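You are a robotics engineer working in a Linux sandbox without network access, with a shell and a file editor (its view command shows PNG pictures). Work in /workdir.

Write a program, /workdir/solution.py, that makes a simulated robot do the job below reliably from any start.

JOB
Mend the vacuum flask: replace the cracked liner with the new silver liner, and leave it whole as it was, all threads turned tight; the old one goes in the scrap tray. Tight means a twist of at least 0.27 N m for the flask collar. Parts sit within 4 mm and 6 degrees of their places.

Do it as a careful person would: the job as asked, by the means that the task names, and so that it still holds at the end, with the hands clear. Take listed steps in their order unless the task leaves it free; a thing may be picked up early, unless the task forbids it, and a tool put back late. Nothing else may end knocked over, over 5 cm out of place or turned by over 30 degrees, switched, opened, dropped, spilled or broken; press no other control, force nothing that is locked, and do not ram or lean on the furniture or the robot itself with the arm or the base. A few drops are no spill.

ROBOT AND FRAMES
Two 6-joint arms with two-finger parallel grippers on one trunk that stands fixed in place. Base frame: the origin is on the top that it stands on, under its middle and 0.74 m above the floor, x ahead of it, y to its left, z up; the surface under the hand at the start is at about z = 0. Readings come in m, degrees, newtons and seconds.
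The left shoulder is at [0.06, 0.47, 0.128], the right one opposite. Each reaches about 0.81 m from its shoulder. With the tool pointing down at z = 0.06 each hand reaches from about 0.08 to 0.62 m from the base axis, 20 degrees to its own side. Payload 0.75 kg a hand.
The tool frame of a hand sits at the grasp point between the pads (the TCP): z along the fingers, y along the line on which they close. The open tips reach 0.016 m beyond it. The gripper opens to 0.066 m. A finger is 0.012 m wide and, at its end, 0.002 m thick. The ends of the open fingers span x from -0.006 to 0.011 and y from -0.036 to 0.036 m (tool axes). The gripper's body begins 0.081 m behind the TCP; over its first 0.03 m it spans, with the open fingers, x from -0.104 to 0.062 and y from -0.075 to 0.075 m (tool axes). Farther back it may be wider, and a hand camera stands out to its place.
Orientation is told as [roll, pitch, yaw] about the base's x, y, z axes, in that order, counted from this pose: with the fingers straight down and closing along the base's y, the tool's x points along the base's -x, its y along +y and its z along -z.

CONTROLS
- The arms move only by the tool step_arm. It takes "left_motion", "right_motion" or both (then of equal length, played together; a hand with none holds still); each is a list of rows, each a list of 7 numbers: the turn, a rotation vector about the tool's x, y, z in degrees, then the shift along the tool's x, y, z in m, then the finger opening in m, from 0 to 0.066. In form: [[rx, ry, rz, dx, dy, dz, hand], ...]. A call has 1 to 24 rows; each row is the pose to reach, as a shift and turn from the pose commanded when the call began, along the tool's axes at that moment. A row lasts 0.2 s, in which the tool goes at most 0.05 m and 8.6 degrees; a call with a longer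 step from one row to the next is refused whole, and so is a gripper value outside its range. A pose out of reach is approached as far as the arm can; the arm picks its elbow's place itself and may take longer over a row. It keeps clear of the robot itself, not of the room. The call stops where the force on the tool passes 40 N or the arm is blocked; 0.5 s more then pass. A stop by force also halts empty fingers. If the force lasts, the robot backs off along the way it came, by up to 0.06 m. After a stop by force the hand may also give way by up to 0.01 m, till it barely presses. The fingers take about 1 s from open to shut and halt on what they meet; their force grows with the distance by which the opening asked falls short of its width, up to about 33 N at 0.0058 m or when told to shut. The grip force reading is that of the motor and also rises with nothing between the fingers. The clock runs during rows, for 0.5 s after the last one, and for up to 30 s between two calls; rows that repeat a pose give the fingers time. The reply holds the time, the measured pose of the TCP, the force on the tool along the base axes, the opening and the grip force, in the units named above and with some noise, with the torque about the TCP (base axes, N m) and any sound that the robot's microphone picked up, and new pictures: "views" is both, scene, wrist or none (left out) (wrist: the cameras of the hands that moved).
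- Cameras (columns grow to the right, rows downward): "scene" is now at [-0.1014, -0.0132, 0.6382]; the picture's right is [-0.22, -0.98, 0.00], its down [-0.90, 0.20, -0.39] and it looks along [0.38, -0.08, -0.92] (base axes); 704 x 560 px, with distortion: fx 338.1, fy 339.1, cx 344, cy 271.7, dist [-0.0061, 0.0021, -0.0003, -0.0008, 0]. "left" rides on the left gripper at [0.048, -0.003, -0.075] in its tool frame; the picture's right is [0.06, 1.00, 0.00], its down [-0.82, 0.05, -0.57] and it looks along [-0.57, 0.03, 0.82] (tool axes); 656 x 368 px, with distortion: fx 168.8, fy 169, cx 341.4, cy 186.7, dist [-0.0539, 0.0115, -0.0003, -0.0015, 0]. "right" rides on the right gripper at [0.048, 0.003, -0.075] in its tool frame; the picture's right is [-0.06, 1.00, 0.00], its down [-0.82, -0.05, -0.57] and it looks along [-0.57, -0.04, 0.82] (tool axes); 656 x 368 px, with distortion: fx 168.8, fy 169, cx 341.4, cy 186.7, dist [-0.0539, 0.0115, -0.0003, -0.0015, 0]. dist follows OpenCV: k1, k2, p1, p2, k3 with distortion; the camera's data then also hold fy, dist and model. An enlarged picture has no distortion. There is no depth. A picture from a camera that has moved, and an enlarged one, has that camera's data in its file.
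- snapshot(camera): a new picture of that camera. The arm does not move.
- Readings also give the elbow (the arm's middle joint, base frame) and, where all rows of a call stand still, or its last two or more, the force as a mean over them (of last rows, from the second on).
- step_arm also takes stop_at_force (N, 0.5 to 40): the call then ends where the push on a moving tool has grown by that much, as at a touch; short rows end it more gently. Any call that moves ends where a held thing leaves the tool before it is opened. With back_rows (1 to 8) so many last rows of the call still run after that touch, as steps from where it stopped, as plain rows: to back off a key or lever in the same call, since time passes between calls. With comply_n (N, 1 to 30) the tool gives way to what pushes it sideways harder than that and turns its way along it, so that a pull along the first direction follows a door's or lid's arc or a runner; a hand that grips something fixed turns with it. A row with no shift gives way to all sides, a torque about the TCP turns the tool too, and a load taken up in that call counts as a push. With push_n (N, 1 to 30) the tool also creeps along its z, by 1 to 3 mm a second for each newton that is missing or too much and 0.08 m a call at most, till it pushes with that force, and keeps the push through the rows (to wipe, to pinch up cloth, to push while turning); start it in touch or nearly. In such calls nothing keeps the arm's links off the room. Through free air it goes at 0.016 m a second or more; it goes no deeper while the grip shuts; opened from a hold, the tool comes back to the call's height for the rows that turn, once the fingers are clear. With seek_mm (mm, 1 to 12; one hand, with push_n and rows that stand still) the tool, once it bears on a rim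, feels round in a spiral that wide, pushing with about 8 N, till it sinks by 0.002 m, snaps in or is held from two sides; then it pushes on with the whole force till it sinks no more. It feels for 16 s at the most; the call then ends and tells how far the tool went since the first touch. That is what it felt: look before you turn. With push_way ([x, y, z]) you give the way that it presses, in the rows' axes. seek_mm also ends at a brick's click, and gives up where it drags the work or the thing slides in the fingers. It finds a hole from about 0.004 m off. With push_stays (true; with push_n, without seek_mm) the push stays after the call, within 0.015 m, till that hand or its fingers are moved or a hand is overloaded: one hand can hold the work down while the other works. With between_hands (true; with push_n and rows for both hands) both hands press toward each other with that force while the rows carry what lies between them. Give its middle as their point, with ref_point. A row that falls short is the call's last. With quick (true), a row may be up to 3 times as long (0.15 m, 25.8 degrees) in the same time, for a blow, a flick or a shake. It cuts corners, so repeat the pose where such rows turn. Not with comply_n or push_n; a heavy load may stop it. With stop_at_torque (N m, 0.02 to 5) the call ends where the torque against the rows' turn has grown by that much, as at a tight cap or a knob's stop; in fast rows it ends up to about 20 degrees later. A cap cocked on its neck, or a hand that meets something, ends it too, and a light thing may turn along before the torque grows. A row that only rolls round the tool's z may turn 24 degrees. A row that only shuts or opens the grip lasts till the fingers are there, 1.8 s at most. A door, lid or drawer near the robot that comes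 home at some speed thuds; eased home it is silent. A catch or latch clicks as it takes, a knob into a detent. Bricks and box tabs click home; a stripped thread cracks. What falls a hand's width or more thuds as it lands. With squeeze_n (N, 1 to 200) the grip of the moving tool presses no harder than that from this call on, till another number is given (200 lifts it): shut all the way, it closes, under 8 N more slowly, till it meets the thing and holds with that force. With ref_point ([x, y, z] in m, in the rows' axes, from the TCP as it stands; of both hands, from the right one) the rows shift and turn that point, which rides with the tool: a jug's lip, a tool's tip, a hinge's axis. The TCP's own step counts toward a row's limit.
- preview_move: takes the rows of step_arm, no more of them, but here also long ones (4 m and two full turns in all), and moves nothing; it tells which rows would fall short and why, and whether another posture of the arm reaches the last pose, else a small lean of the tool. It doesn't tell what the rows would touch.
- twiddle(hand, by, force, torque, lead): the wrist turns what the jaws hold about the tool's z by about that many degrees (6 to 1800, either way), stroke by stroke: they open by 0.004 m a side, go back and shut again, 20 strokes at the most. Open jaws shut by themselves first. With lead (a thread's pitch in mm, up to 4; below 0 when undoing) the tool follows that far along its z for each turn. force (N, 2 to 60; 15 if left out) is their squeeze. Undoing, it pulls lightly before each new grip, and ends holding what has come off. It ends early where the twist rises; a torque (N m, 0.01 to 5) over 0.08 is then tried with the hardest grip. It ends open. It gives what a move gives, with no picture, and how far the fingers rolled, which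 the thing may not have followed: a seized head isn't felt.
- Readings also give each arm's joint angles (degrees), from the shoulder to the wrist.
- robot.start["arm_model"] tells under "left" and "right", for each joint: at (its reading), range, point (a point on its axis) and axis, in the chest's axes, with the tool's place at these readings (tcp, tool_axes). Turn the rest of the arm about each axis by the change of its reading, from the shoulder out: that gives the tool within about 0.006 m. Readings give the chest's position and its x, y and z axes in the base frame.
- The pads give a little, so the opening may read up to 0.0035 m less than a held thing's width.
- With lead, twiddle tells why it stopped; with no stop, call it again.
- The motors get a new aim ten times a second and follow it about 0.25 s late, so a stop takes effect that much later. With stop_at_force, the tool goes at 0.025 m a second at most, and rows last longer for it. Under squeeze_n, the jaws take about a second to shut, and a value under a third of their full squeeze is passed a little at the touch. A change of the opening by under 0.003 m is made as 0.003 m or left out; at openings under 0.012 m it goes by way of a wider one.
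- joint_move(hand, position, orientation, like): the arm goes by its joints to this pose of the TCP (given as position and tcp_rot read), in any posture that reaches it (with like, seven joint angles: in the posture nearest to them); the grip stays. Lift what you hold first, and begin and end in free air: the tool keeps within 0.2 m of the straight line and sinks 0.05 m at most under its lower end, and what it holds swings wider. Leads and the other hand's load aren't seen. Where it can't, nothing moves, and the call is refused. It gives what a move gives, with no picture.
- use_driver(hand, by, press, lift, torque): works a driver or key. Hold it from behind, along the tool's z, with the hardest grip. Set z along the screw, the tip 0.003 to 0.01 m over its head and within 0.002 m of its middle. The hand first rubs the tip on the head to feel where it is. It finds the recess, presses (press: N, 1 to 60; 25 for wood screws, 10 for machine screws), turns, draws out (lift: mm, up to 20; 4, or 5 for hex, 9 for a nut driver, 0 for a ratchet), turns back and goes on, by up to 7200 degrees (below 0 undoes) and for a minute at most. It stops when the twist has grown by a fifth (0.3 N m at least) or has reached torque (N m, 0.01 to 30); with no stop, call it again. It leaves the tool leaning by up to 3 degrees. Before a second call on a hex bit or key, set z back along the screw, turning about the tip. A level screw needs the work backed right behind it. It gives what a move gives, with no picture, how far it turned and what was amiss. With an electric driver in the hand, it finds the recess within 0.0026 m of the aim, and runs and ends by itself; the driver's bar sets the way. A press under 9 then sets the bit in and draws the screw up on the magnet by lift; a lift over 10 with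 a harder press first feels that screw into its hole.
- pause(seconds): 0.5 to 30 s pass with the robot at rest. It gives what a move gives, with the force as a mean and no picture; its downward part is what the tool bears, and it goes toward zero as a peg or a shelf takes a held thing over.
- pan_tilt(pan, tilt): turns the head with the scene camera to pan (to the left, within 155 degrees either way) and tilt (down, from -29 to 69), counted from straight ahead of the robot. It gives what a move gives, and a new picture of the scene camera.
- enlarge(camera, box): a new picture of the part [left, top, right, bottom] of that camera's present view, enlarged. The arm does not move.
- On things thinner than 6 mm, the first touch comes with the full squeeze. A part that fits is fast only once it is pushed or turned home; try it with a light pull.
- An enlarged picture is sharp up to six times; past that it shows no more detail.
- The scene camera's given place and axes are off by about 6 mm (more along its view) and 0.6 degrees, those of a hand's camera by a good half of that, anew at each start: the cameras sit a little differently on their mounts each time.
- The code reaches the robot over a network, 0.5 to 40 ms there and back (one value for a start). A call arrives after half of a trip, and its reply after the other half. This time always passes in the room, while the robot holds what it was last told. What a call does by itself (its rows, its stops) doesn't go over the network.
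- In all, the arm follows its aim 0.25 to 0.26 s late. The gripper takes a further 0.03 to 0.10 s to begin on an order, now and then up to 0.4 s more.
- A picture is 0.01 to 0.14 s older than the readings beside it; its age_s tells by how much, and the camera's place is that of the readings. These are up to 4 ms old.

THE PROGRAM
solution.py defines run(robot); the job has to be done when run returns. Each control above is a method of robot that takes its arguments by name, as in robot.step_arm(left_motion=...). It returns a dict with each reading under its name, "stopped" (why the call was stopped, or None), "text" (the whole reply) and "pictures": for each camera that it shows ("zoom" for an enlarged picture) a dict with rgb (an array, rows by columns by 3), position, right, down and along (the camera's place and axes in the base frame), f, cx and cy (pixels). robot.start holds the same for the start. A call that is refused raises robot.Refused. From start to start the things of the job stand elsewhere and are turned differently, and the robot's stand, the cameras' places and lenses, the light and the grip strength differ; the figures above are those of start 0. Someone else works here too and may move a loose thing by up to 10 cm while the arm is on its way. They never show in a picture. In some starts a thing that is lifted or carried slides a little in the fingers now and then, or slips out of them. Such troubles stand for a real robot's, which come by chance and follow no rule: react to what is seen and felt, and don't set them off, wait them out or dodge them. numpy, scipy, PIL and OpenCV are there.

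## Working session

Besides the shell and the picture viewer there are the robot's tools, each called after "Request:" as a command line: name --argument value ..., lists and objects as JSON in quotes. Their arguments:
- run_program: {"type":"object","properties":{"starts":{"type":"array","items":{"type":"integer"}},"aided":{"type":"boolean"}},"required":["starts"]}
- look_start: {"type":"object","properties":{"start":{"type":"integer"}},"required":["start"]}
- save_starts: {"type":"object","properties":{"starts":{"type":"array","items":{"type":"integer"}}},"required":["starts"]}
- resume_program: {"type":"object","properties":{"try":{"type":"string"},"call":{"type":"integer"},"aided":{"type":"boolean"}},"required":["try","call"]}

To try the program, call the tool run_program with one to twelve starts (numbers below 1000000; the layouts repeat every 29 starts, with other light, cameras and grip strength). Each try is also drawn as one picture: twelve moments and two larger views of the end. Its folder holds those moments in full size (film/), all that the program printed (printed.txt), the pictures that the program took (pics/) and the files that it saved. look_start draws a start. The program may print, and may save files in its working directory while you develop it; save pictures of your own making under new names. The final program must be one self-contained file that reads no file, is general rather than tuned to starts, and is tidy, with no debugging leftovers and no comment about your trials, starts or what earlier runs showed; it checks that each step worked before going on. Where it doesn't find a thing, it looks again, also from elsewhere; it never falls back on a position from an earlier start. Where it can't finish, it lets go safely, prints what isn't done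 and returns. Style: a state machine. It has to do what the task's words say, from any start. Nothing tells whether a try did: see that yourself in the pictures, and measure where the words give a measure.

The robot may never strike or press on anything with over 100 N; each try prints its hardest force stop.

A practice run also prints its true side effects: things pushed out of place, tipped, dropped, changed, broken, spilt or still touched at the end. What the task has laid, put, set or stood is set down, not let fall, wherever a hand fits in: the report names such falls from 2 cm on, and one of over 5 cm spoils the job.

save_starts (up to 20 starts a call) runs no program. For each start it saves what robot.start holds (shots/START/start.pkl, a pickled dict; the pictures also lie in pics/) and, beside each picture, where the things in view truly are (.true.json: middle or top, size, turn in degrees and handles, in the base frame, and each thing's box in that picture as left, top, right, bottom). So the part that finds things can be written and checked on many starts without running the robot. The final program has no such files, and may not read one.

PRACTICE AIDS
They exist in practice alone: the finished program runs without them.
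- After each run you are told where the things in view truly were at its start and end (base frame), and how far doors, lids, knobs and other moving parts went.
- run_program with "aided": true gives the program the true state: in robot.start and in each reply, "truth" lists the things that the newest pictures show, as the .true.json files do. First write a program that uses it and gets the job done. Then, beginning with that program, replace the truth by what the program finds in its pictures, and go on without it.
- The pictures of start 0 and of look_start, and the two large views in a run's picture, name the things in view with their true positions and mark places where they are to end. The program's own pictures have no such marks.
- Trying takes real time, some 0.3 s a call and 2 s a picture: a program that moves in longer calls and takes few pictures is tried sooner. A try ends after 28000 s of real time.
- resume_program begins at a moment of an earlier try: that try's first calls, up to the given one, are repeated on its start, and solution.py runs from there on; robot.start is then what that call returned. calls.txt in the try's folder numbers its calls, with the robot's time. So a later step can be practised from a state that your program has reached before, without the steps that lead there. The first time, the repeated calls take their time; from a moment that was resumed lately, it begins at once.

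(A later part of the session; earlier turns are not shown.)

```bash
cd /workdir; cat src/70_plan.py; sed -n 1,330p src/80_job.py
```

```text
# --------------------------------------------------------------------------------------
# Laying out the work
# --------------------------------------------------------------------------------------

# Where the flask stands while it is worked on, the bearing of its handle there, and how far from the
# middle of the tray, along its length, the cracked liner is to stand.
Station = namedtuple("Station", "foot handle scrap")
HANDLE_LEANS = np.array([50.0, 60.0, 70.0])


def bench_spots(room, radius, without):
    """Spots on the bench that have room for a thing of this radius, and how tight each is."""
    spots = bench_lattice(room, 0.02, radius + 0.025)
    gaps = room.distance(spots + UP * 0.015, without) - radius
    return spots[gaps > 0.015], tightness(gaps[gaps > 0.015] - 0.015)


def scrap_spot(room, offset):
    return Pose(room.tray.middle + heading(room.tray.yaw) * offset + UP * TRAY_FLOOR, UP)


def in_the_way(spots, flask, foot, handle):
    """How much things at these spots hinder the flask on its way to foot, and the arm that holds it there."""
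    lane = np.concatenate([np.linspace(flask, foot, 8), np.linspace(foot, foot + heading(handle) * 0.35, 12)])
    return np.minimum(tightness(np.linalg.norm(spots[..., None, :2] - lane[:, :2], axis=-1).min(-1) - 0.115), 4)


def handle_costs(hand, feet, handles, without):
    """For each of the leans, how hard it is to take the handle of a flask that stands like this."""
    positions, axes = hand_on_handle(feet[..., None, :], handles[..., None], HANDLE_LEANS)
    return hand.strain(hand.postures_for(positions, axes, [-0.06 * axes[..., 2]]), without)


def plan_station(room, worker, steadier):
    """The station at which both arms work most freely."""
    without = ["flask", "other arm", NEW_LINER]
    feet, costs = bench_spots(room, 0.05, without)
    postures = worker.postures_for(feet + UP * 0.175, tool_axes(bearing(feet - worker.link.shoulder)), [UP * 0.16])
    rolled = np.repeat(postures[:, :1], 5, 1)
    rolled[..., 5] = [-144, -72, 0, 72, 144]
    costs += worker.strain(np.concatenate([postures, rolled], 1), without) + np.linalg.norm(feet - room.flask.foot, axis=1)
    costs += np.where(np.linalg.norm(feet - steadier.link.shoulder, axis=1) < 0.68, 0, np.inf)
    feet, costs = feet[np.argsort(costs)[:80]], np.sort(costs)[:80]
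    toward = bearing(steadier.link.shoulder - feet)
    costs += steadier.grasp_costs(OLD_LINER, Pose(feet[:, None, None] + UP * OLD_LINER.seat, UP),
                                  toward[:, None, None] + [165, 180, 195], LEANS[:5], OLD_LINER.depth + 0.025,
                                  without).min((1, 2))
    handles = toward[:, None] + np.arange(-40, 41, 10)
    liner = room.loose[NEW_LINER].foot
    costs = costs[:, None] + [[0.2 * min(in_the_way(liner, room.flask.foot, foot, handle), 1) for handle in row]
                              for foot, row in zip(feet, handles)]
    plans = []
    for offset in (-0.05, 0.05):
        scrap = Solid.post(scrap_spot(room, offset), OLD_LINER.shape.radius + 0.01, OLD_LINER.shape.top)
        room.planned = [scrap]
        total = costs + handle_costs(steadier, feet[:, None], handles, without).min(-1)
        total += 2 * tightness(scrap.distance(feet + UP * 0.1) - 0.09)[:, None]
        plans.append((total.min(), Station(feet[least(total)[0]], handles[least(total)], offset)))
    room.planned = []
    cost, station = min(plans, key=lambda plan: plan[0])
    if not np.isfinite(cost):
        raise Trouble("there is no place where both arms can work on the flask")
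    return station


def plan_carry(hands, part, pose, spots, unfit, turn, without):
    """The easiest hand, yaw, lean and spot for moving a part; a turn of None leaves its heading free."""
    yaws, plans = bearing(pose.axis) + YAWS, []
    for hand in hands:
        taking = hand.taking_costs(part, pose, yaws, LEANS, 0.04, without)
        setting = hand.grasp_costs(part, Pose(spots[:, None, None], UP), YAWS[::2] if turn is None else yaws + turn,
                                   LEANS, 0.04, without)
        total = taking + (setting.min(-1, keepdims=True) if turn is None else setting) + unfit[:, None, None]
        spot, lean, yaw = least(total)
        plans.append((total.min(), hand, yaws[yaw], LEANS[lean, 0], spots[spot]))
    cost, *plan = min(plans, key=lambda entry: entry[0])
    if not np.isfinite(cost):
        raise Trouble(f"neither arm can move the {part.name}")
    return plan


def plan_views(hand, flask, count):
    """Tool poses, as unlike as can be, from which the hand's camera shows the flask."""
    yaws, leans = lattice(YAWS, [0.0, 20.0, 40.0, 60.0]).T
    axes = tool_axes(yaws, leans)
    positions = flask.foot + UP * (FLASK.shape.top - leans[:, None] / 1000) - axes[..., 2] * 0.09
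    postures = hand.postures_for(positions, axes, [])
    costs = hand.strain(postures)
    if not np.isfinite(costs.min()):
        raise Trouble(f"the {hand.side} arm cannot get a view of the flask")
    wrists = np.nan_to_num(postures[:, 0, 3:]) * [1, 2, 0.6]
    chosen = [np.argmin(costs + leans / 100 + np.linalg.norm(wrists - wrists.mean(0), axis=1) / 500)]
    while len(chosen) < count:
        apart = np.linalg.norm(wrists[:, None] - wrists[chosen], axis=-1).min(1)
        chosen.append(np.argmin(3 * costs - np.minimum(apart, 90) / 100 + 0.001 * np.linalg.norm(wrists - wrists[chosen[-1]], axis=1)))
    return list(zip(positions[chosen], axes[chosen]))


def plan_overviews(hand):
    """Tool poses high over the bench from which the hand's camera takes in the part of it round that arm."""
    bearings = np.arange(-135.0, 136.0, 45.0)
    bearings = bearings[hand.room.from_bench_edge(hand.link.shoulder + heading(bearings) * 0.4) > 0]
    positions, axes = hand.link.shoulder + heading(bearings) * 0.33 + UP * 0.2, tool_axes(bearings, -5.0)
    able = np.isfinite(hand.strain(hand.postures_for(positions, axes, [])))
    return list(zip(positions[able], axes[able]))


# --------------------------------------------------------------------------------------
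# The job
# --------------------------------------------------------------------------------------

class State(Enum):
    START = "take the arms over"
    SURVEY = "find everything on the bench"
    CALIBRATE = "learn the arms' errors"
    PLAN = "choose where to work"
    MAKE_HANDY = "stand a loose part where it is handy"
    BRING_FLASK = "bring the flask to the work place"
    STEADY = "take the flask's handle"
    TAKE_OFF = "take the topmost part off"
    SCRAP = "put the cracked liner in the scrap tray"
    PUT_ON = "put the next part in"
    FASTEN = "make the topmost part fast"
    RETURN_FLASK = "put the flask back"
    CHECK = "check the result"
    RECOVER = "free the hands"
    GIVE_UP = "stop safely"
    DONE = "done"


class Job:
    """The state machine.  Each state's method does one checked step and gives the next state."""
    MOST_TROUBLES = 12
    HANDLE_GAPS = (0.007, 0.017)
    SPIN_END = 160.0
    # Wrist torque readings; the joint's own friction makes up about 0.1 N m of them.
    SEATED_TORQUE, TIGHT_ENOUGH, TIGHT_AIM = 0.27, 0.46, 0.6

    def __init__(self, robot):
        self.rig, self.room = Rig(robot), Room()
        self.hands = left, right = [Hand(self.rig, side, self.room) for side in ("left", "right")]
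        left.other, right.other = right, left
        self.worker = self.steadier = self.station = self.home = self.scene = self.collar_level = None
        self.calibrated, self.doubted = [], {FLASK}
        self.steadying, self.fastened, self.returned = False, True, False
        self.turned = 0.0
        self.spare_moves, self.troubles = 8, 0

    def run(self, state):
        while state is not State.DONE:
            try:
                state = getattr(self, state.name.lower())()
            except Trouble as trouble:
                print(f"Could not {state.value}: {trouble}.")
                self.troubles += 1
                state = State.RECOVER if self.troubles < self.MOST_TROUBLES else State.GIVE_UP

    def next_step(self):
        """The state that follows from what is known to be where."""
        room = self.room
        if len(self.calibrated) < 2:
            return State.CALIBRATE
        if self.station is None:
            return State.PLAN
        if room.inside == [OLD_LINER] or (OLD_LINER in room.loose and not room.in_tray(OLD_LINER)):
            return State.SCRAP
        if self.unhandy_part():
            return State.MAKE_HANDY
        if OLD_LINER in room.inside:
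            if CUP in room.inside and not self.steadying and self.spare_moves and self.is_off_station():
                return State.BRING_FLASK
            return State.TAKE_OFF if self.steadying else State.STEADY
        if CUP in room.inside:
            return State.FASTEN if not self.fastened else State.CHECK if self.returned else State.RETURN_FLASK
        if not self.steadying:
            return State.STEADY
        return State.PUT_ON if self.fastened else State.FASTEN

    def is_off_station(self):
        return (norm((self.room.flask.foot - self.station.foot)[:2]) > 0.025
                or abs(wrap(self.room.handle - self.station.handle)) > 15)

    def is_unhandy(self, part):
        """Whether a loose part lies on its side, stands in the way or is hard for the worker to get at."""
        room, station, pose = self.room, self.station, self.room.loose[part]
        if pose.tilt > 10 or not self.spare_moves:
            return pose.tilt > 10
        if part is NEW_LINER and not self.steadying:
            if in_the_way(pose.foot, room.flask.foot, station.foot, station.handle) > 0.3:
                return True
        return self.worker.grasp_costs(part, pose, YAWS, 0.0, 0.06, [part, "other arm"]).min() > 1.2

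    def unhandy_part(self):
        return next((part for part in self.room.loose if part is not OLD_LINER and self.is_unhandy(part)), None)

    # ---- states

    def start(self):
        for hand in self.hands:
            hand.take_over()
        return State.SURVEY

    def survey(self):
        room = self.room
        for hand in self.free_hands():
            hand.rest()
        for part in room.astray():
            if part in room.next_in_line():
                self.look_into_flask(part, part.depth)
                if self.see_in_flask(part):
                    room.inside.append(part)
                    self.fastened = OLD_LINER in room.inside or part not in (SEAL, COLLAR, CUP)
                self.worker.rest()
        self.search([*room.astray(), *self.doubted])
        if self.worker is None:
            self.steadier, self.worker = self.hands if room.tray.middle[1] > 0 else self.hands[::-1]
        return self.next_step()

    def calibrate(self):
        room = self.room
        hand = self.steadier if self.calibrated else self.worker
        if not hand.find_own_camera():
            hand.withdraw(0.04)
            raise Trouble(f"the {hand.side} fingertips do not show clearly")
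        place, sightings = room.flask.foot, []
        for position, axes in plan_views(hand, room.flask, 4):
            hand.approach(position, axes, within=0.01)
            _, fit = self.fit_in_flask(hand, (CASING, COLLAR, CUP), 0.03, 5.0, 0.012, margin=0.055)
            sightings.append((hand.posture, hand.in_tool(fit.pose)))
            if hand.calibrate(sightings, place) > 1.8:
                hand.link.offsets = np.zeros(6)
                raise Trouble("the looks at the flask do not agree")
            room.flask = realigned(hand.from_tool(sightings[-1][1]), FLASK.touch, UP)
        self.calibrated.append(hand)
        hand.rest()
        return self.next_step()

    def plan(self):
        self.station, self.home = plan_station(self.room, self.worker, self.steadier), self.room.flask.foot
        return State.SURVEY

    def make_handy(self):
        part = self.unhandy_part()
        self.spare_moves = max(self.spare_moves - 1, 0)
        self.let_handle_go()
        hand, yaw, lean, spot = plan_carry(self.hands, part, self.room.loose[part], *self.free_spots(self.worker, part),
                                           None, [part, "other arm"])
        self.fetch(hand, part, yaw, lean)
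        self.room.loose[part] = hand.set_down(spot)
        return State.SURVEY

    def bring_flask(self):
        self.spare_moves -= 1
        self.carry_flask(self.station.foot, self.station.handle - self.room.handle)
        return State.SURVEY

    def steady(self):
        room, hand = self.room, self.steadier
        costs = handle_costs(hand, room.flask.foot, np.array(room.handle), ["flask"])
        if not np.isfinite(costs.min()):
            raise Trouble("the handle is out of reach")
        lean = HANDLE_LEANS[np.argmin(costs)]
        position, axes = hand_on_handle(room.flask.foot, room.handle, lean)
        hand.approach(position, axes, -0.06 * axes[:, 2])
        for reach in (0.02, 0.008):
            handle, clearness = find_handle(self.see_flask(hand, reach), room.flask, [(CASING.shape, room.flask)])
            if clearness < 0.15:
                raise Trouble("the handle does not show")
            room.handle, expected = handle, room.handle
            if abs(wrap(handle - expected)) > 25:
                raise Trouble("the handle points another way")
            position, axes = hand_on_handle(room.flask.foot, handle, lean)
            hand.slide(position - 0.045 * axes[:, 2], axes, within=0.001)
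        hand.slide(position, axes, within=0.001, pace=0.25)
        hand.relax()
        hand.grip(0.0)
        if not self.holds_handle():
            raise Trouble("the fingers did not close on the handle")
        self.steadying = True
        return self.next_step()

    def take_off(self):
        hand, part = self.worker, self.room.inside[-1]
        self.settle_flask()
        self.draw_out(hand, SEAL_ACROSS if part is SEAL else part, LEANS[:1])
        self.park(hand)
        return State.SURVEY

    def scrap(self):
        room, hand = self.room, self.steadier
        self.let_handle_go()
        spot = scrap_spot(room, self.station.scrap).foot
        if OLD_LINER in room.inside:
            self.draw_out(hand, OLD_LINER, LEANS[:5])
        else:
            hand, yaw, lean, _ = plan_carry(self.hands, OLD_LINER, room.loose[OLD_LINER], spot[None], np.zeros(1), None,
                                            [OLD_LINER, "tray", "other arm"])
            self.fetch(hand, OLD_LINER, yaw, lean)
        room.loose[OLD_LINER] = hand.set_down(spot, depth=TRAY_RIM, without=["tray"])
        return State.SURVEY

    def put_on(self):
        room, hand = self.room, self.worker
        part = room.next_in_line()[0]
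        yaw = self.look_into_flask(part)
        self.settle_flask()
        self.see_flask(hand, 0.02)
        # The collar comes down on the top of its thread; the seal is let go once it is round the neck.
        rest = {COLLAR: THREAD_LENGTH, SEAL: SEAL.depth - SEAL_LAP}.get(part, 0.0)
        target, depth = (self.see_liner(hand) if part is SEAL else room.flask).raised(part.seat + rest), part.depth - rest
        self.fetch(hand, part, *hand.best_grasp(part, room.loose[part], LEANS[:1], 0.05, [part]))
        for _ in range(3):
            hand.bring_over(target, depth, [yaw - bearing(-hand.axes[:, 0])], ["flask"])
            short = hand.lower(target, depth)
            if part is SEAL:
                short = 2 * norm(hand.check_hold().foot - target.foot)
            if short < max(0.006, depth / 8):
                break
            self.lift_clear(hand)
        else:
            raise Trouble(f"the {part.name} does not go in")
        room.inside.append(part)
        self.fastened = part not in (SEAL, COLLAR, CUP)
        hand.leave()
        return State.SURVEY if self.fastened else State.FASTEN

    def fasten(self):
        self.settle_flask()
        {SEAL: self.seat_seal, COLLAR: self.screw_collar_on, CUP: self.press_cup}[self.room.inside[-1]]()
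        self.fastened = True
        return State.SURVEY

    def return_flask(self):
        self.let_handle_go()
        self.returned = True
        if self.scene.is_bare(self.home[None], 0.04)[0] or norm(self.home - self.room.flask.foot) < 0.2:
            self.carry_flask(at_height(self.home, 0), -self.turned)
        return State.SURVEY

    def check(self):
        self.search([FLASK, OLD_LINER])
        if not self.room.in_tray(OLD_LINER):
            raise Trouble("the cracked liner is not in the tray")
        print("The flask is mended, and the cracked liner is in the scrap tray.")
        return State.DONE

    def recover(self):
        self.steadying = self.steadying and self.holds_handle()
        for hand in self.free_hands():
            self.empty(hand)
        return State.SURVEY

    def give_up(self):
        room, self.steadying = self.room, False
        for action in (self.empty, Hand.rest):
            for hand in self.hands:
                with suppress(Trouble):
                    action(hand)
        undone = [f"the {part.name} is not in the flask" for part in (NEW_LINER, *TOP_PARTS) if part not in room.inside]
        if not (OLD_LINER in room.loose and room.in_tray(OLD_LINER)):
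            undone.append("the cracked liner is not in the scrap tray")
        if not self.fastened:
            undone.append(f"the {room.inside[-1].name} is not fast")
        print(f"Not done: {'; '.join(undone) or 'the result could not be checked'}.")
        return State.DONE

    # ---- finding things on the bench

    def look_round(self, pan, tilt):
        view = self.rig.look(pan, tilt)
        view.hide(solid_corners(MAST))
        return Survey(view, partial(self.rig.zoom, "scene", view), self.room, self.hands)

    def outlooks(self):
        """Surveys from ever new places: those of the head, then those of the hands."""
        self.scene = self.look_round(0, 69)
        yield self.scene
        self.let_handle_go()
        for pan in (35, -35):
            yield self.look_round(pan, 62)
        for hand in self.hands if self.room.bench else ():
            for position, axes in plan_overviews(hand):
                hand.approach(position, axes, within=0.015)
                yield Survey(hand.look(None), hand.look, self.room, self.hands)
            hand.rest()

    def search(self, wanted):
        """See whether the tall things still stand where they did, and look on till those wanted are found."""
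        room, wanted = self.room, set(wanted)
        watched = {NEW_LINER, OLD_LINER}.intersection(room.loose) | (set() if self.steadying else {FLASK})
        for scene in self.outlooks():
            if room.bench is None:
                room.bench = scene.find_bench()
                if room.bench is None:
                    continue
                room.walls = scene.find_walls(room.bench)
            room.leaflet = room.leaflet or scene.find_leaflet()
            room.tray = scene.find_tray() or room.tray
            room.holder = scene.find_holder() or room.holder
            for part in (FLASK, *PARTS.values()):
                if part in wanted | watched and (self.find_flask(scene) if part is FLASK else self.find_part(scene, part)):
                    wanted.discard(part)
                    self.doubted.discard(part)
            if room.tray and not wanted:
                break
            watched = set()
        else:
            raise Trouble(f"the {wanted.pop().name if wanted else 'tray'} is nowhere to be seen")
        for hand in self.free_hands():
            hand.rest()

    def find_flask(self, scene):
        room = self.room
        shape = stacked(CASING, *(part for part in room.inside if part in TOP_PARTS))
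        for guess in scene.guesses(shape, room.flask, attitudes_of(FLASK)[:1], ["flask"]):
            view, fit, pose = scene.closer_look(shape, guess)
            if fit.support > SEEN:
                handle, clearness = find_handle(view, fit.pose, [(shape, fit.pose)])
                if room.flask is None or norm(pose.foot - room.flask.foot) > 0.02:
                    room.flask, room.handle = pose, bearing(pose.foot - view.origin)
                if clearness > 0.15:
                    room.handle = handle
                return True
        return False

    def find_part(self, scene, part):
        room = self.room
        known = room.loose.get(part)
        kinds = attitudes_of(part)[:None if known is None or part in self.doubted else 1]
        for guess in scene.guesses(part.shape, known, kinds, [part, "tray"]):
            _, fit, pose = scene.closer_look(part.shape, guess)
            if fit.support > (0.55 if guess is known else 0.7 if guess.tilt < 10 else 0.6):
                if guess is not known or part in self.doubted or norm(pose.foot - known.foot) > 0.02:
                    room.loose[part] = pose
                return True
```

```bash
cd /workdir; sed -n 330,620p src/80_job.py; cat src/30_parts.py
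```

```text
                return True
        return False

    # ---- seeing things with a hand's camera

    def look_into_flask(self, part, extra=0.0):
        """Bring the worker over the flask as if to put a part in; gives its yaw there."""
        room, hand = self.room, self.worker
        pose = Pose(room.flask.at(part.seat), UP)
        yaw, _ = hand.best_grasp(part, pose, LEANS[:1], part.depth + 0.02, ["flask"])
        position, axes = hand_on(part, pose, yaw, 0.0)
        position[2] = max(room.flask_top(), part.seat + part.shape.top) + 0.035 + extra
        # From straight above the bare casing shows little but its rim.
        aside = np.array([0.0] if COLLAR in room.inside else [0.04, 0.02, 0.0])
        costs = hand.costs(position + np.outer(aside, axes[:, 0]), axes, [], ["flask"]) - 15 * aside
        hand.approach(position, axes, axes[:, 0] * aside[np.argmin(costs)])
        return yaw

    def fit_in_flask(self, hand, parts, reach, lean, rise, margin=0.0):
        """Fit some of the flask's parts together; the pose is told as that of the flask's foot."""
        room, shape = self.room, stacked(*parts)
        others = [part for part in (CASING, *room.inside) if part not in parts]
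        view = hand.look(envelope(shape, room.flask, max(reach + 0.006, margin)))
        fit = fit_shape(view, shape, room.flask, reach, lean, rise,
                        blockers=[(stacked(*others), room.flask)] if others and COLLAR not in parts else ())
        if fit.support < (GLIMPSED if self.steadying and parts == (CASING,) else SEEN):
            self.doubted.add(FLASK)
            raise Trouble(f"the {parts[-1].name} is not where it should be")
        return view, fit

    def see_flask(self, hand, reach):
        inside = self.room.inside
        parts = (CASING, COLLAR, inside[-1]) if CORK in inside else (CASING, COLLAR) if COLLAR in inside else (CASING,)
        view, fit = self.fit_in_flask(hand, parts, reach, 1.0, 0.003)
        self.room.flask = realigned(fit.pose, stacked(*parts).top, UP)
        return view

    def see_liner(self, hand):
        _, fit = self.fit_in_flask(hand, tuple(self.room.inside), 0.006, 1.0, 0.003)
        return realigned(fit.pose, SEAL.seat + 0.02, UP)

    def see_in_flask(self, part):
        """The pose in which a part shows on or over its seat, if it does."""
        room, seat = self.room, self.room.flask.raised(part.seat)
        blockers = [(stacked(CASING, *(other for other in room.inside if other is not part)), room.flask)]
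        view = self.worker.look(envelope(part.shape, seat.raised(0.015), 0.04))
        fits = [fit_shape(view, part.shape, seat.raised(height), 0.005, lean, 0.008, blockers)
                for height, lean in ((0.0, 2.0), (0.017, 12.0), (0.034, 8.0))]
        fit = max(fits, key=lambda fit: fit.score)
        return fit.pose if fit.support > SEEN else None

    def locate(self, part, hand, reach):
        """Look where a part is, loose or topmost in the flask."""
        room = self.room
        if part in room.loose:
            guess = room.loose[part]
            fit = fit_shape(hand.look(envelope(part.shape, guess, reach + 0.006)), part.shape, guess, reach,
                            1.5 if guess.tilt < 10 else 5.0, 0.003 + reach / 3)
            if fit.support < SEEN:
                self.doubted.add(part)
                raise Trouble(f"the {part.name} is not where it should be")
            room.loose[part] = realigned(fit.pose, part.touch, UP) if guess.tilt < 10 else fit.pose
            return room.loose[part]
        if part is COLLAR:
            _, fit = self.fit_in_flask(hand, (COLLAR,), min(reach, 0.012), 2.0, 0.007)
            return realigned(fit.pose.raised(part.seat), part.touch, UP)
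        if part in (FLASK, CUP, CORK) or reach > 0.01:
            self.see_flask(hand, reach)
        return (room.flask if part in (FLASK, CUP, CORK) else self.see_liner(hand)).raised(part.seat)

    # ---- moving things

    def free_hands(self):
        return [hand for hand in self.hands if not (self.steadying and hand is self.steadier)]

    def holds_handle(self):
        return self.HANDLE_GAPS[0] < self.steadier.gap < self.HANDLE_GAPS[1]

    def settle_flask(self):
        """Take the handle anew, so that a flask which was pulled askew stands flat again."""
        if self.steadying:
            self.steadier.grip(0.03)
            self.steadier.grip(0.0)
            if not self.holds_handle():
                raise Trouble("the handle has left the fingers")

    def let_handle_go(self):
        if self.steadying:
            self.steadying = False
            self.steadier.let_go()
            self.steadier.withdraw(0.06)
            self.steadier.rest()

    def free_spots(self, hand, part):
        """Spots where a hand can stand a part out of the way, and how unfit each is."""
        room, station = self.room, self.station
        spots, unfit = bench_spots(room, part.shape.radius, [part])
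        reach = np.linalg.norm((spots - hand.link.shoulder)[:, :2], axis=1)
        unfit += (in_the_way(spots, room.flask.foot, station.foot, station.handle) + np.linalg.norm(spots - station.foot, axis=1)
                  + 10 * np.abs(reach - np.clip(reach, 0.27, 0.42)) + ~self.scene.is_bare(spots, part.shape.radius + 0.01))
        spots, unfit = spots[np.argsort(unfit)[:40]], np.sort(unfit)[:40]
        load, hand.load = hand.load, None
        unfit += np.sort(hand.grasp_costs(part, Pose(spots[:, None], UP), YAWS[::2], 0.0, 0.06, [part]))[:, 3]
        hand.load = load
        if not np.isfinite(unfit.min()):
            raise Trouble(f"there is no room for the {part.name}")
        return spots, unfit

    def park(self, hand):
        """Stand the held part on a free spot."""
        part = PARTS[hand.part.name]
        spots, unfit = self.free_spots(hand, part)
        self.room.loose[part] = hand.set_down(spots[np.argmin(unfit)])

    def fetch(self, hand, part, yaw, lean):
        """Pick a loose part up from the bench."""
        room = self.room
        pose = hand.reach_for(part, room.loose[part], yaw, lean, partial(self.locate, part))
        if part is SEAL:
            # For so shallow a grip the bench is a surer gauge than the picture.
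            hand.feel(hand.position - UP * (SEAL_LAP + 0.01))
            hand.slide(hand.position + UP * SEAL_LAP, within=0.0007, pace=0.25)
        hand.close_on(part, pose)
        del room.loose[part]
        hand.slide(hand.position + UP * 0.015, within=0.003, pace=0.25)
        hand.check_hold()

    def draw_out(self, hand, part, leans):
        """Take the topmost part off the flask."""
        room = self.room
        pose = room.flask.raised(part.seat)
        yaw, lean = hand.best_grasp(part, Pose(pose.foot, UP), leans, part.depth + 0.025, ["flask"])
        pose = hand.reach_for(part, pose, yaw, lean, partial(self.locate, part))
        if part is COLLAR:
            self.unscrew_collar()
        else:
            hand.close_on(part, pose)
        room.inside.pop()
        self.lift_clear(hand)
        hand.check_hold()

    def lift_clear(self, hand):
        """Draw the held part straight up out of the flask, if it is in it."""
        part, start = hand.part, hand.position
        way = self.room.flask.at(part.seat + part.depth + 0.012) - hand.from_tool(hand.hold).foot
        if norm(way[:2]) > 0.03 or way[2] <= 0:
            return
        if part is SEAL_ACROSS:
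            self.strip_seal(hand, start + UP * way[2])
        elif hand.feel(start + UP * way[2], step=0.008, give=0.03) > 0.01:
            raise Trouble(f"the {part.name} is stuck")

    def carry_flask(self, foot, angle):
        """Carry the whole flask by its cup to another place, turning it by an angle."""
        room, handle = self.room, self.room.handle
        hand, yaw, lean, _ = plan_carry(self.hands, FLASK, Pose(room.flask.foot, UP), foot[None], np.zeros(1), angle,
                                        ["flask", "other arm"])
        pose = hand.reach_for(FLASK, room.flask, yaw, lean, partial(self.locate, FLASK))
        hand.close_on(FLASK, pose)
        grip = [pose.foot + heading(handle) * reach + UP * height for reach, height in HANDLE_BALLS]
        hand.load = np.concatenate([hand.load, np.c_[(grip - hand.position) @ hand.axes, [0.016] * len(grip)]])
        room.flask = None
        hand.slide(hand.position + UP * 0.02, within=0.003, pace=0.25)
        hand.check_hold()
        room.flask, room.handle = hand.set_down(foot, [angle]), wrap(handle + angle)
        self.turned += angle

    def empty(self, hand):
        """Set down what a hand still holds, open it and draw it back."""
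        room, part = self.room, hand.part
        hand.relax()
        if hand.holding and part is not FLASK and part not in room.inside:
            with suppress(Trouble):
                self.lift_clear(hand)
                hand.slide(hand.position + UP * 0.01, within=0.004)
                self.park(hand)
        if hand.part:
            pose = hand.from_tool(hand.hold)
            if part is FLASK:
                room.flask, self.fastened = Pose(at_height(pose.foot, 0), UP), OLD_LINER in room.inside
                self.doubted.add(FLASK)
            if hand.holding and part not in room.inside:
                with suppress(Trouble):
                    hand.feel(hand.position - UP * (pose.foot[2] - part.shape.underhang(pose.axis) + 0.005), step=0.008)
        hand.let_go()
        with suppress(Trouble):
            hand.withdraw(0.045)
        hand.grip(OPEN)

    # ---- the seal, the collar and the cup

    @staticmethod
    def strip_seal(hand, clear):
        """Draw the seal up off the neck, and then hold it firmly."""
        seated = hand.position
        for _ in range(4):
            # The gripper may take the seal's flattening for a loss and stop.
            with suppress(Trouble):
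                hand.feel(clear, give=0.03)
                break
        hand.grip(0.0, 15)
        if hand.grip(0.0, 15) > OLD_LINER.width - 0.002:
            hand.feel(seated)
            hand.leave()
            raise Trouble("the fingers have hold of the liner's neck")
        # It sinks a little in the fingers as it flattens.
        hand.hold = hand.hold.raised(-0.005)

    def seat_seal(self):
        room, hand = self.room, self.worker
        for _ in range(3):
            pose, seat = self.see_in_flask(SEAL), room.flask.raised(SEAL.seat)
            if pose is None:
                room.inside.pop()
                self.fastened = True
                raise Trouble("the seal is not on the liner's neck")
            height = np.dot(pose.foot - seat.foot, seat.axis)
            if height < 0.005 and angle_between(pose.axis, seat.axis) < 8:
                return
            slope = bearing(pose.axis - seat.axis)
            yaw = min((slope + 90, slope - 90), key=lambda yaw: abs(wrap(yaw - bearing(hand.position - hand.link.shoulder))))
            hand.press(self.see_liner(hand).at(SEAL.seat + SEAL.shape.top + height + 0.008), tool_axes(yaw), 0.042, 20)
            self.look_into_flask(SEAL)
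        raise Trouble("the seal does not go down the neck")

    def grip_collar(self, spin):
        """Roll the open fingers round the collar to this wrist reading and grip it; tells how far it is undone."""
        hand = self.worker
        if hand.part:
            hand.let_go()
        hand.twist(spin - hand.posture[5])
        self.settle_flask()
        pose = self.locate(COLLAR, hand, 0.008)
        position, axes = hand_on(COLLAR, pose, bearing(-hand.axes[:, 0]), 0.0)
        hand.slide(position, axes, within=0.0008)
        hand.close_on(COLLAR, pose)
        self.room.flask = Pose(at_height(pose.foot, self.room.flask.foot[2]), UP)
        self.collar_level = self.collar_level or pose.foot[2]
        return pose.foot[2] - self.collar_level

    def firm_spin(self, near):
        """The wrist reading near this one at which the steadier's counter-force bears square on the pads."""
        hand = self.worker
        return near + wrap(2 * (hand.posture[5] + bearing(hand.axes[:, 0]) - self.room.handle - near)) / 2

    def unscrew_collar(self):
        for spin in [self.firm_spin(self.SPIN_END - 90)] + [self.SPIN_END] * 5:
            needed = 360 * max(THREAD_LENGTH + 0.0015 - self.grip_collar(spin), 0.001) / THREAD_PITCH
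            stroke = min(needed, spin + self.SPIN_END)
            self.worker.twist(-stroke, -THREAD_PITCH * stroke / 360)
            if stroke == needed:
                return
        raise Trouble("the collar does not come undone")

    def screw_collar_on(self):
        hand, stroke = self.worker, 2 * self.SPIN_END
        advance = THREAD_PITCH * stroke / 360
        hand.reach_for(COLLAR, self.room.flask.raised(COLLAR.seat + THREAD_LENGTH), bearing(-hand.axes[:, 0]), 0.0,
                       partial(self.locate, COLLAR))
        for _ in range(7):
            self.grip_collar(-self.SPIN_END)
            if hand.twist_against(self.SEATED_TORQUE, stroke, 14, advance + 0.002) < self.SEATED_TORQUE:
                continue
            if self.grip_collar(self.firm_spin(0.0)) > THREAD_LENGTH / 2:
                # It binds high on the thread, so it has started askew.
                self.grip_collar(self.SPIN_END)
                hand.twist(-stroke, -advance)
            elif hand.twist_against(self.TIGHT_AIM, 32, 2) >= self.TIGHT_ENOUGH:
                hand.leave()
                return
        raise Trouble("the collar does not come tight")

    def press_cup(self):
        self.look_into_flask(CUP)
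        self.see_flask(self.worker, 0.015)
        self.worker.press(self.room.flask.at(FLASK.shape.top), self.worker.axes, 0.02, 35)


def run(robot):
    Job(robot).run(State.START)


# --------------------------------------------------------------------------------------
# The flask's parts
# --------------------------------------------------------------------------------------

def in_mm(colour, *corners):
    return colour, [(c[0] / 1000, c[1] / 1000, *c[2:]) for c in corners]


def liner_shape(colour, ledge):
    return Shape(in_mm(colour, (0, 0), (22, 0, 0.2), (29.1, 3.6, 0.2), (32, 14, 0), (32, 117, 0), (30.2, 130, 0),
                       (24.6, 142, ledge), (18, 142), (18, 176, 0.5), (14.3, 176, 0.5), (14.3, 146), (0, 146)))


CASING_SHAPE = Shape(in_mm("cream", (0, 0), (41, 0, 0.3), (41, 6, 0.2), (0, 6)),
                     in_mm("red", (0, 6), (39.9, 6), (39.9, 123, 0.3), (36.3, 123), (36.3, 135, 0.3),
                           (34.2, 135, 0.3), (34.2, 12), (0, 12)))
COLLAR_SHAPE = Shape(in_mm("cream", (38, 0), (41.7, 0, 0.3), (41.7, 14, 0.3), (30, 47.3, 0.3), (24.3, 47.3),
                           (24.3, 67, 0.3), (19.2, 67, 0.3), (19.2, 44), (26.5, 44), (38, 12)))
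CUP_SHAPE = Shape(in_mm("red", (25.5, 0), (28.8, 0, 0.3), (28.8, 46.4, 0.3), (0, 47), (0, 44), (25.5, 44)))
CORK_SHAPE = Shape(in_mm("cork", (0, 0), (12, 0, 0.3), (13.5, 16), (17.5, 16, 0.3), (17.5, 35, 0.3), (0, 36)))
SEAL_SHAPE = Shape(in_mm("orange", (18.55, 0, 0.3), (25.35, 0, 0.3), (25.35, 12, 0.3), (18.55, 12, 0.3)))

OPEN = 0.066

# seat: height of the part's underside in the flask; depth: how far it has to rise to come clear of that;
# touch: height over its underside at which the pads hold it; width: the fingers' gap on it, within give;
# aside: where its axis lies in tool x and y; opening: the gap on the way round it; squeeze in newtons.
Part = namedtuple("Part", "name shape seat depth touch width give aside opening squeeze",
                  defaults=(None, None, None, 0.004, (0.002, 0.0), OPEN, 200))
CASING = Part("casing", CASING_SHAPE, 0.0)
OLD_LINER = Part("cracked liner", liner_shape("tarnish", 0.3), 0.012, 0.123, 0.158, 0.0355)
NEW_LINER = Part("new liner", liner_shape(None, 1.0), 0.012, 0.123, 0.158, 0.0355)
COLLAR = Part("collar", COLLAR_SHAPE, 0.123, 0.065, 0.060, 0.0485)
CORK = Part("cork", CORK_SHAPE, 0.172, 0.018, 0.033, 0.033)
CUP = Part("cup", CUP_SHAPE, 0.170, 0.038, 0.031, 0.057)

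# The soft seal stays round only if it is held by its wall.  On the neck no finger fits inside it: there
# it is taken across, so lightly that it does not pinch the neck, and it flattens as it comes off.
SEAL = Part("seal", SEAL_SHAPE, 0.154, 0.034, 0.015, 0.006, 0.0035, (0.0035, 0.0224), 0.022, 12)
SEAL_ACROSS = SEAL._replace(touch=0.0095, width=0.039, give=0.014, aside=(0.003, 0.0), opening=OPEN, squeeze=3)
SEAL_LAP = 0.007

TOP_PARTS = [SEAL, COLLAR, CORK, CUP]
PARTS = {part.name: part for part in (OLD_LINER, NEW_LINER, *TOP_PARTS)}
THREAD_PITCH, THREAD_LENGTH, COLLAR_TAPER = 0.004, 0.008, 18.0


@lru_cache(maxsize=None)
def stacked(*parts):
    """The shape of these parts as they sit in the flask."""
    return Shape(*[piece for part in parts for piece in part.shape.raised(part.seat).pieces])


FLASK = CUP._replace(name="flask", shape=stacked(CASING, COLLAR, CUP), seat=0.0, touch=CUP.seat + CUP.touch)
```

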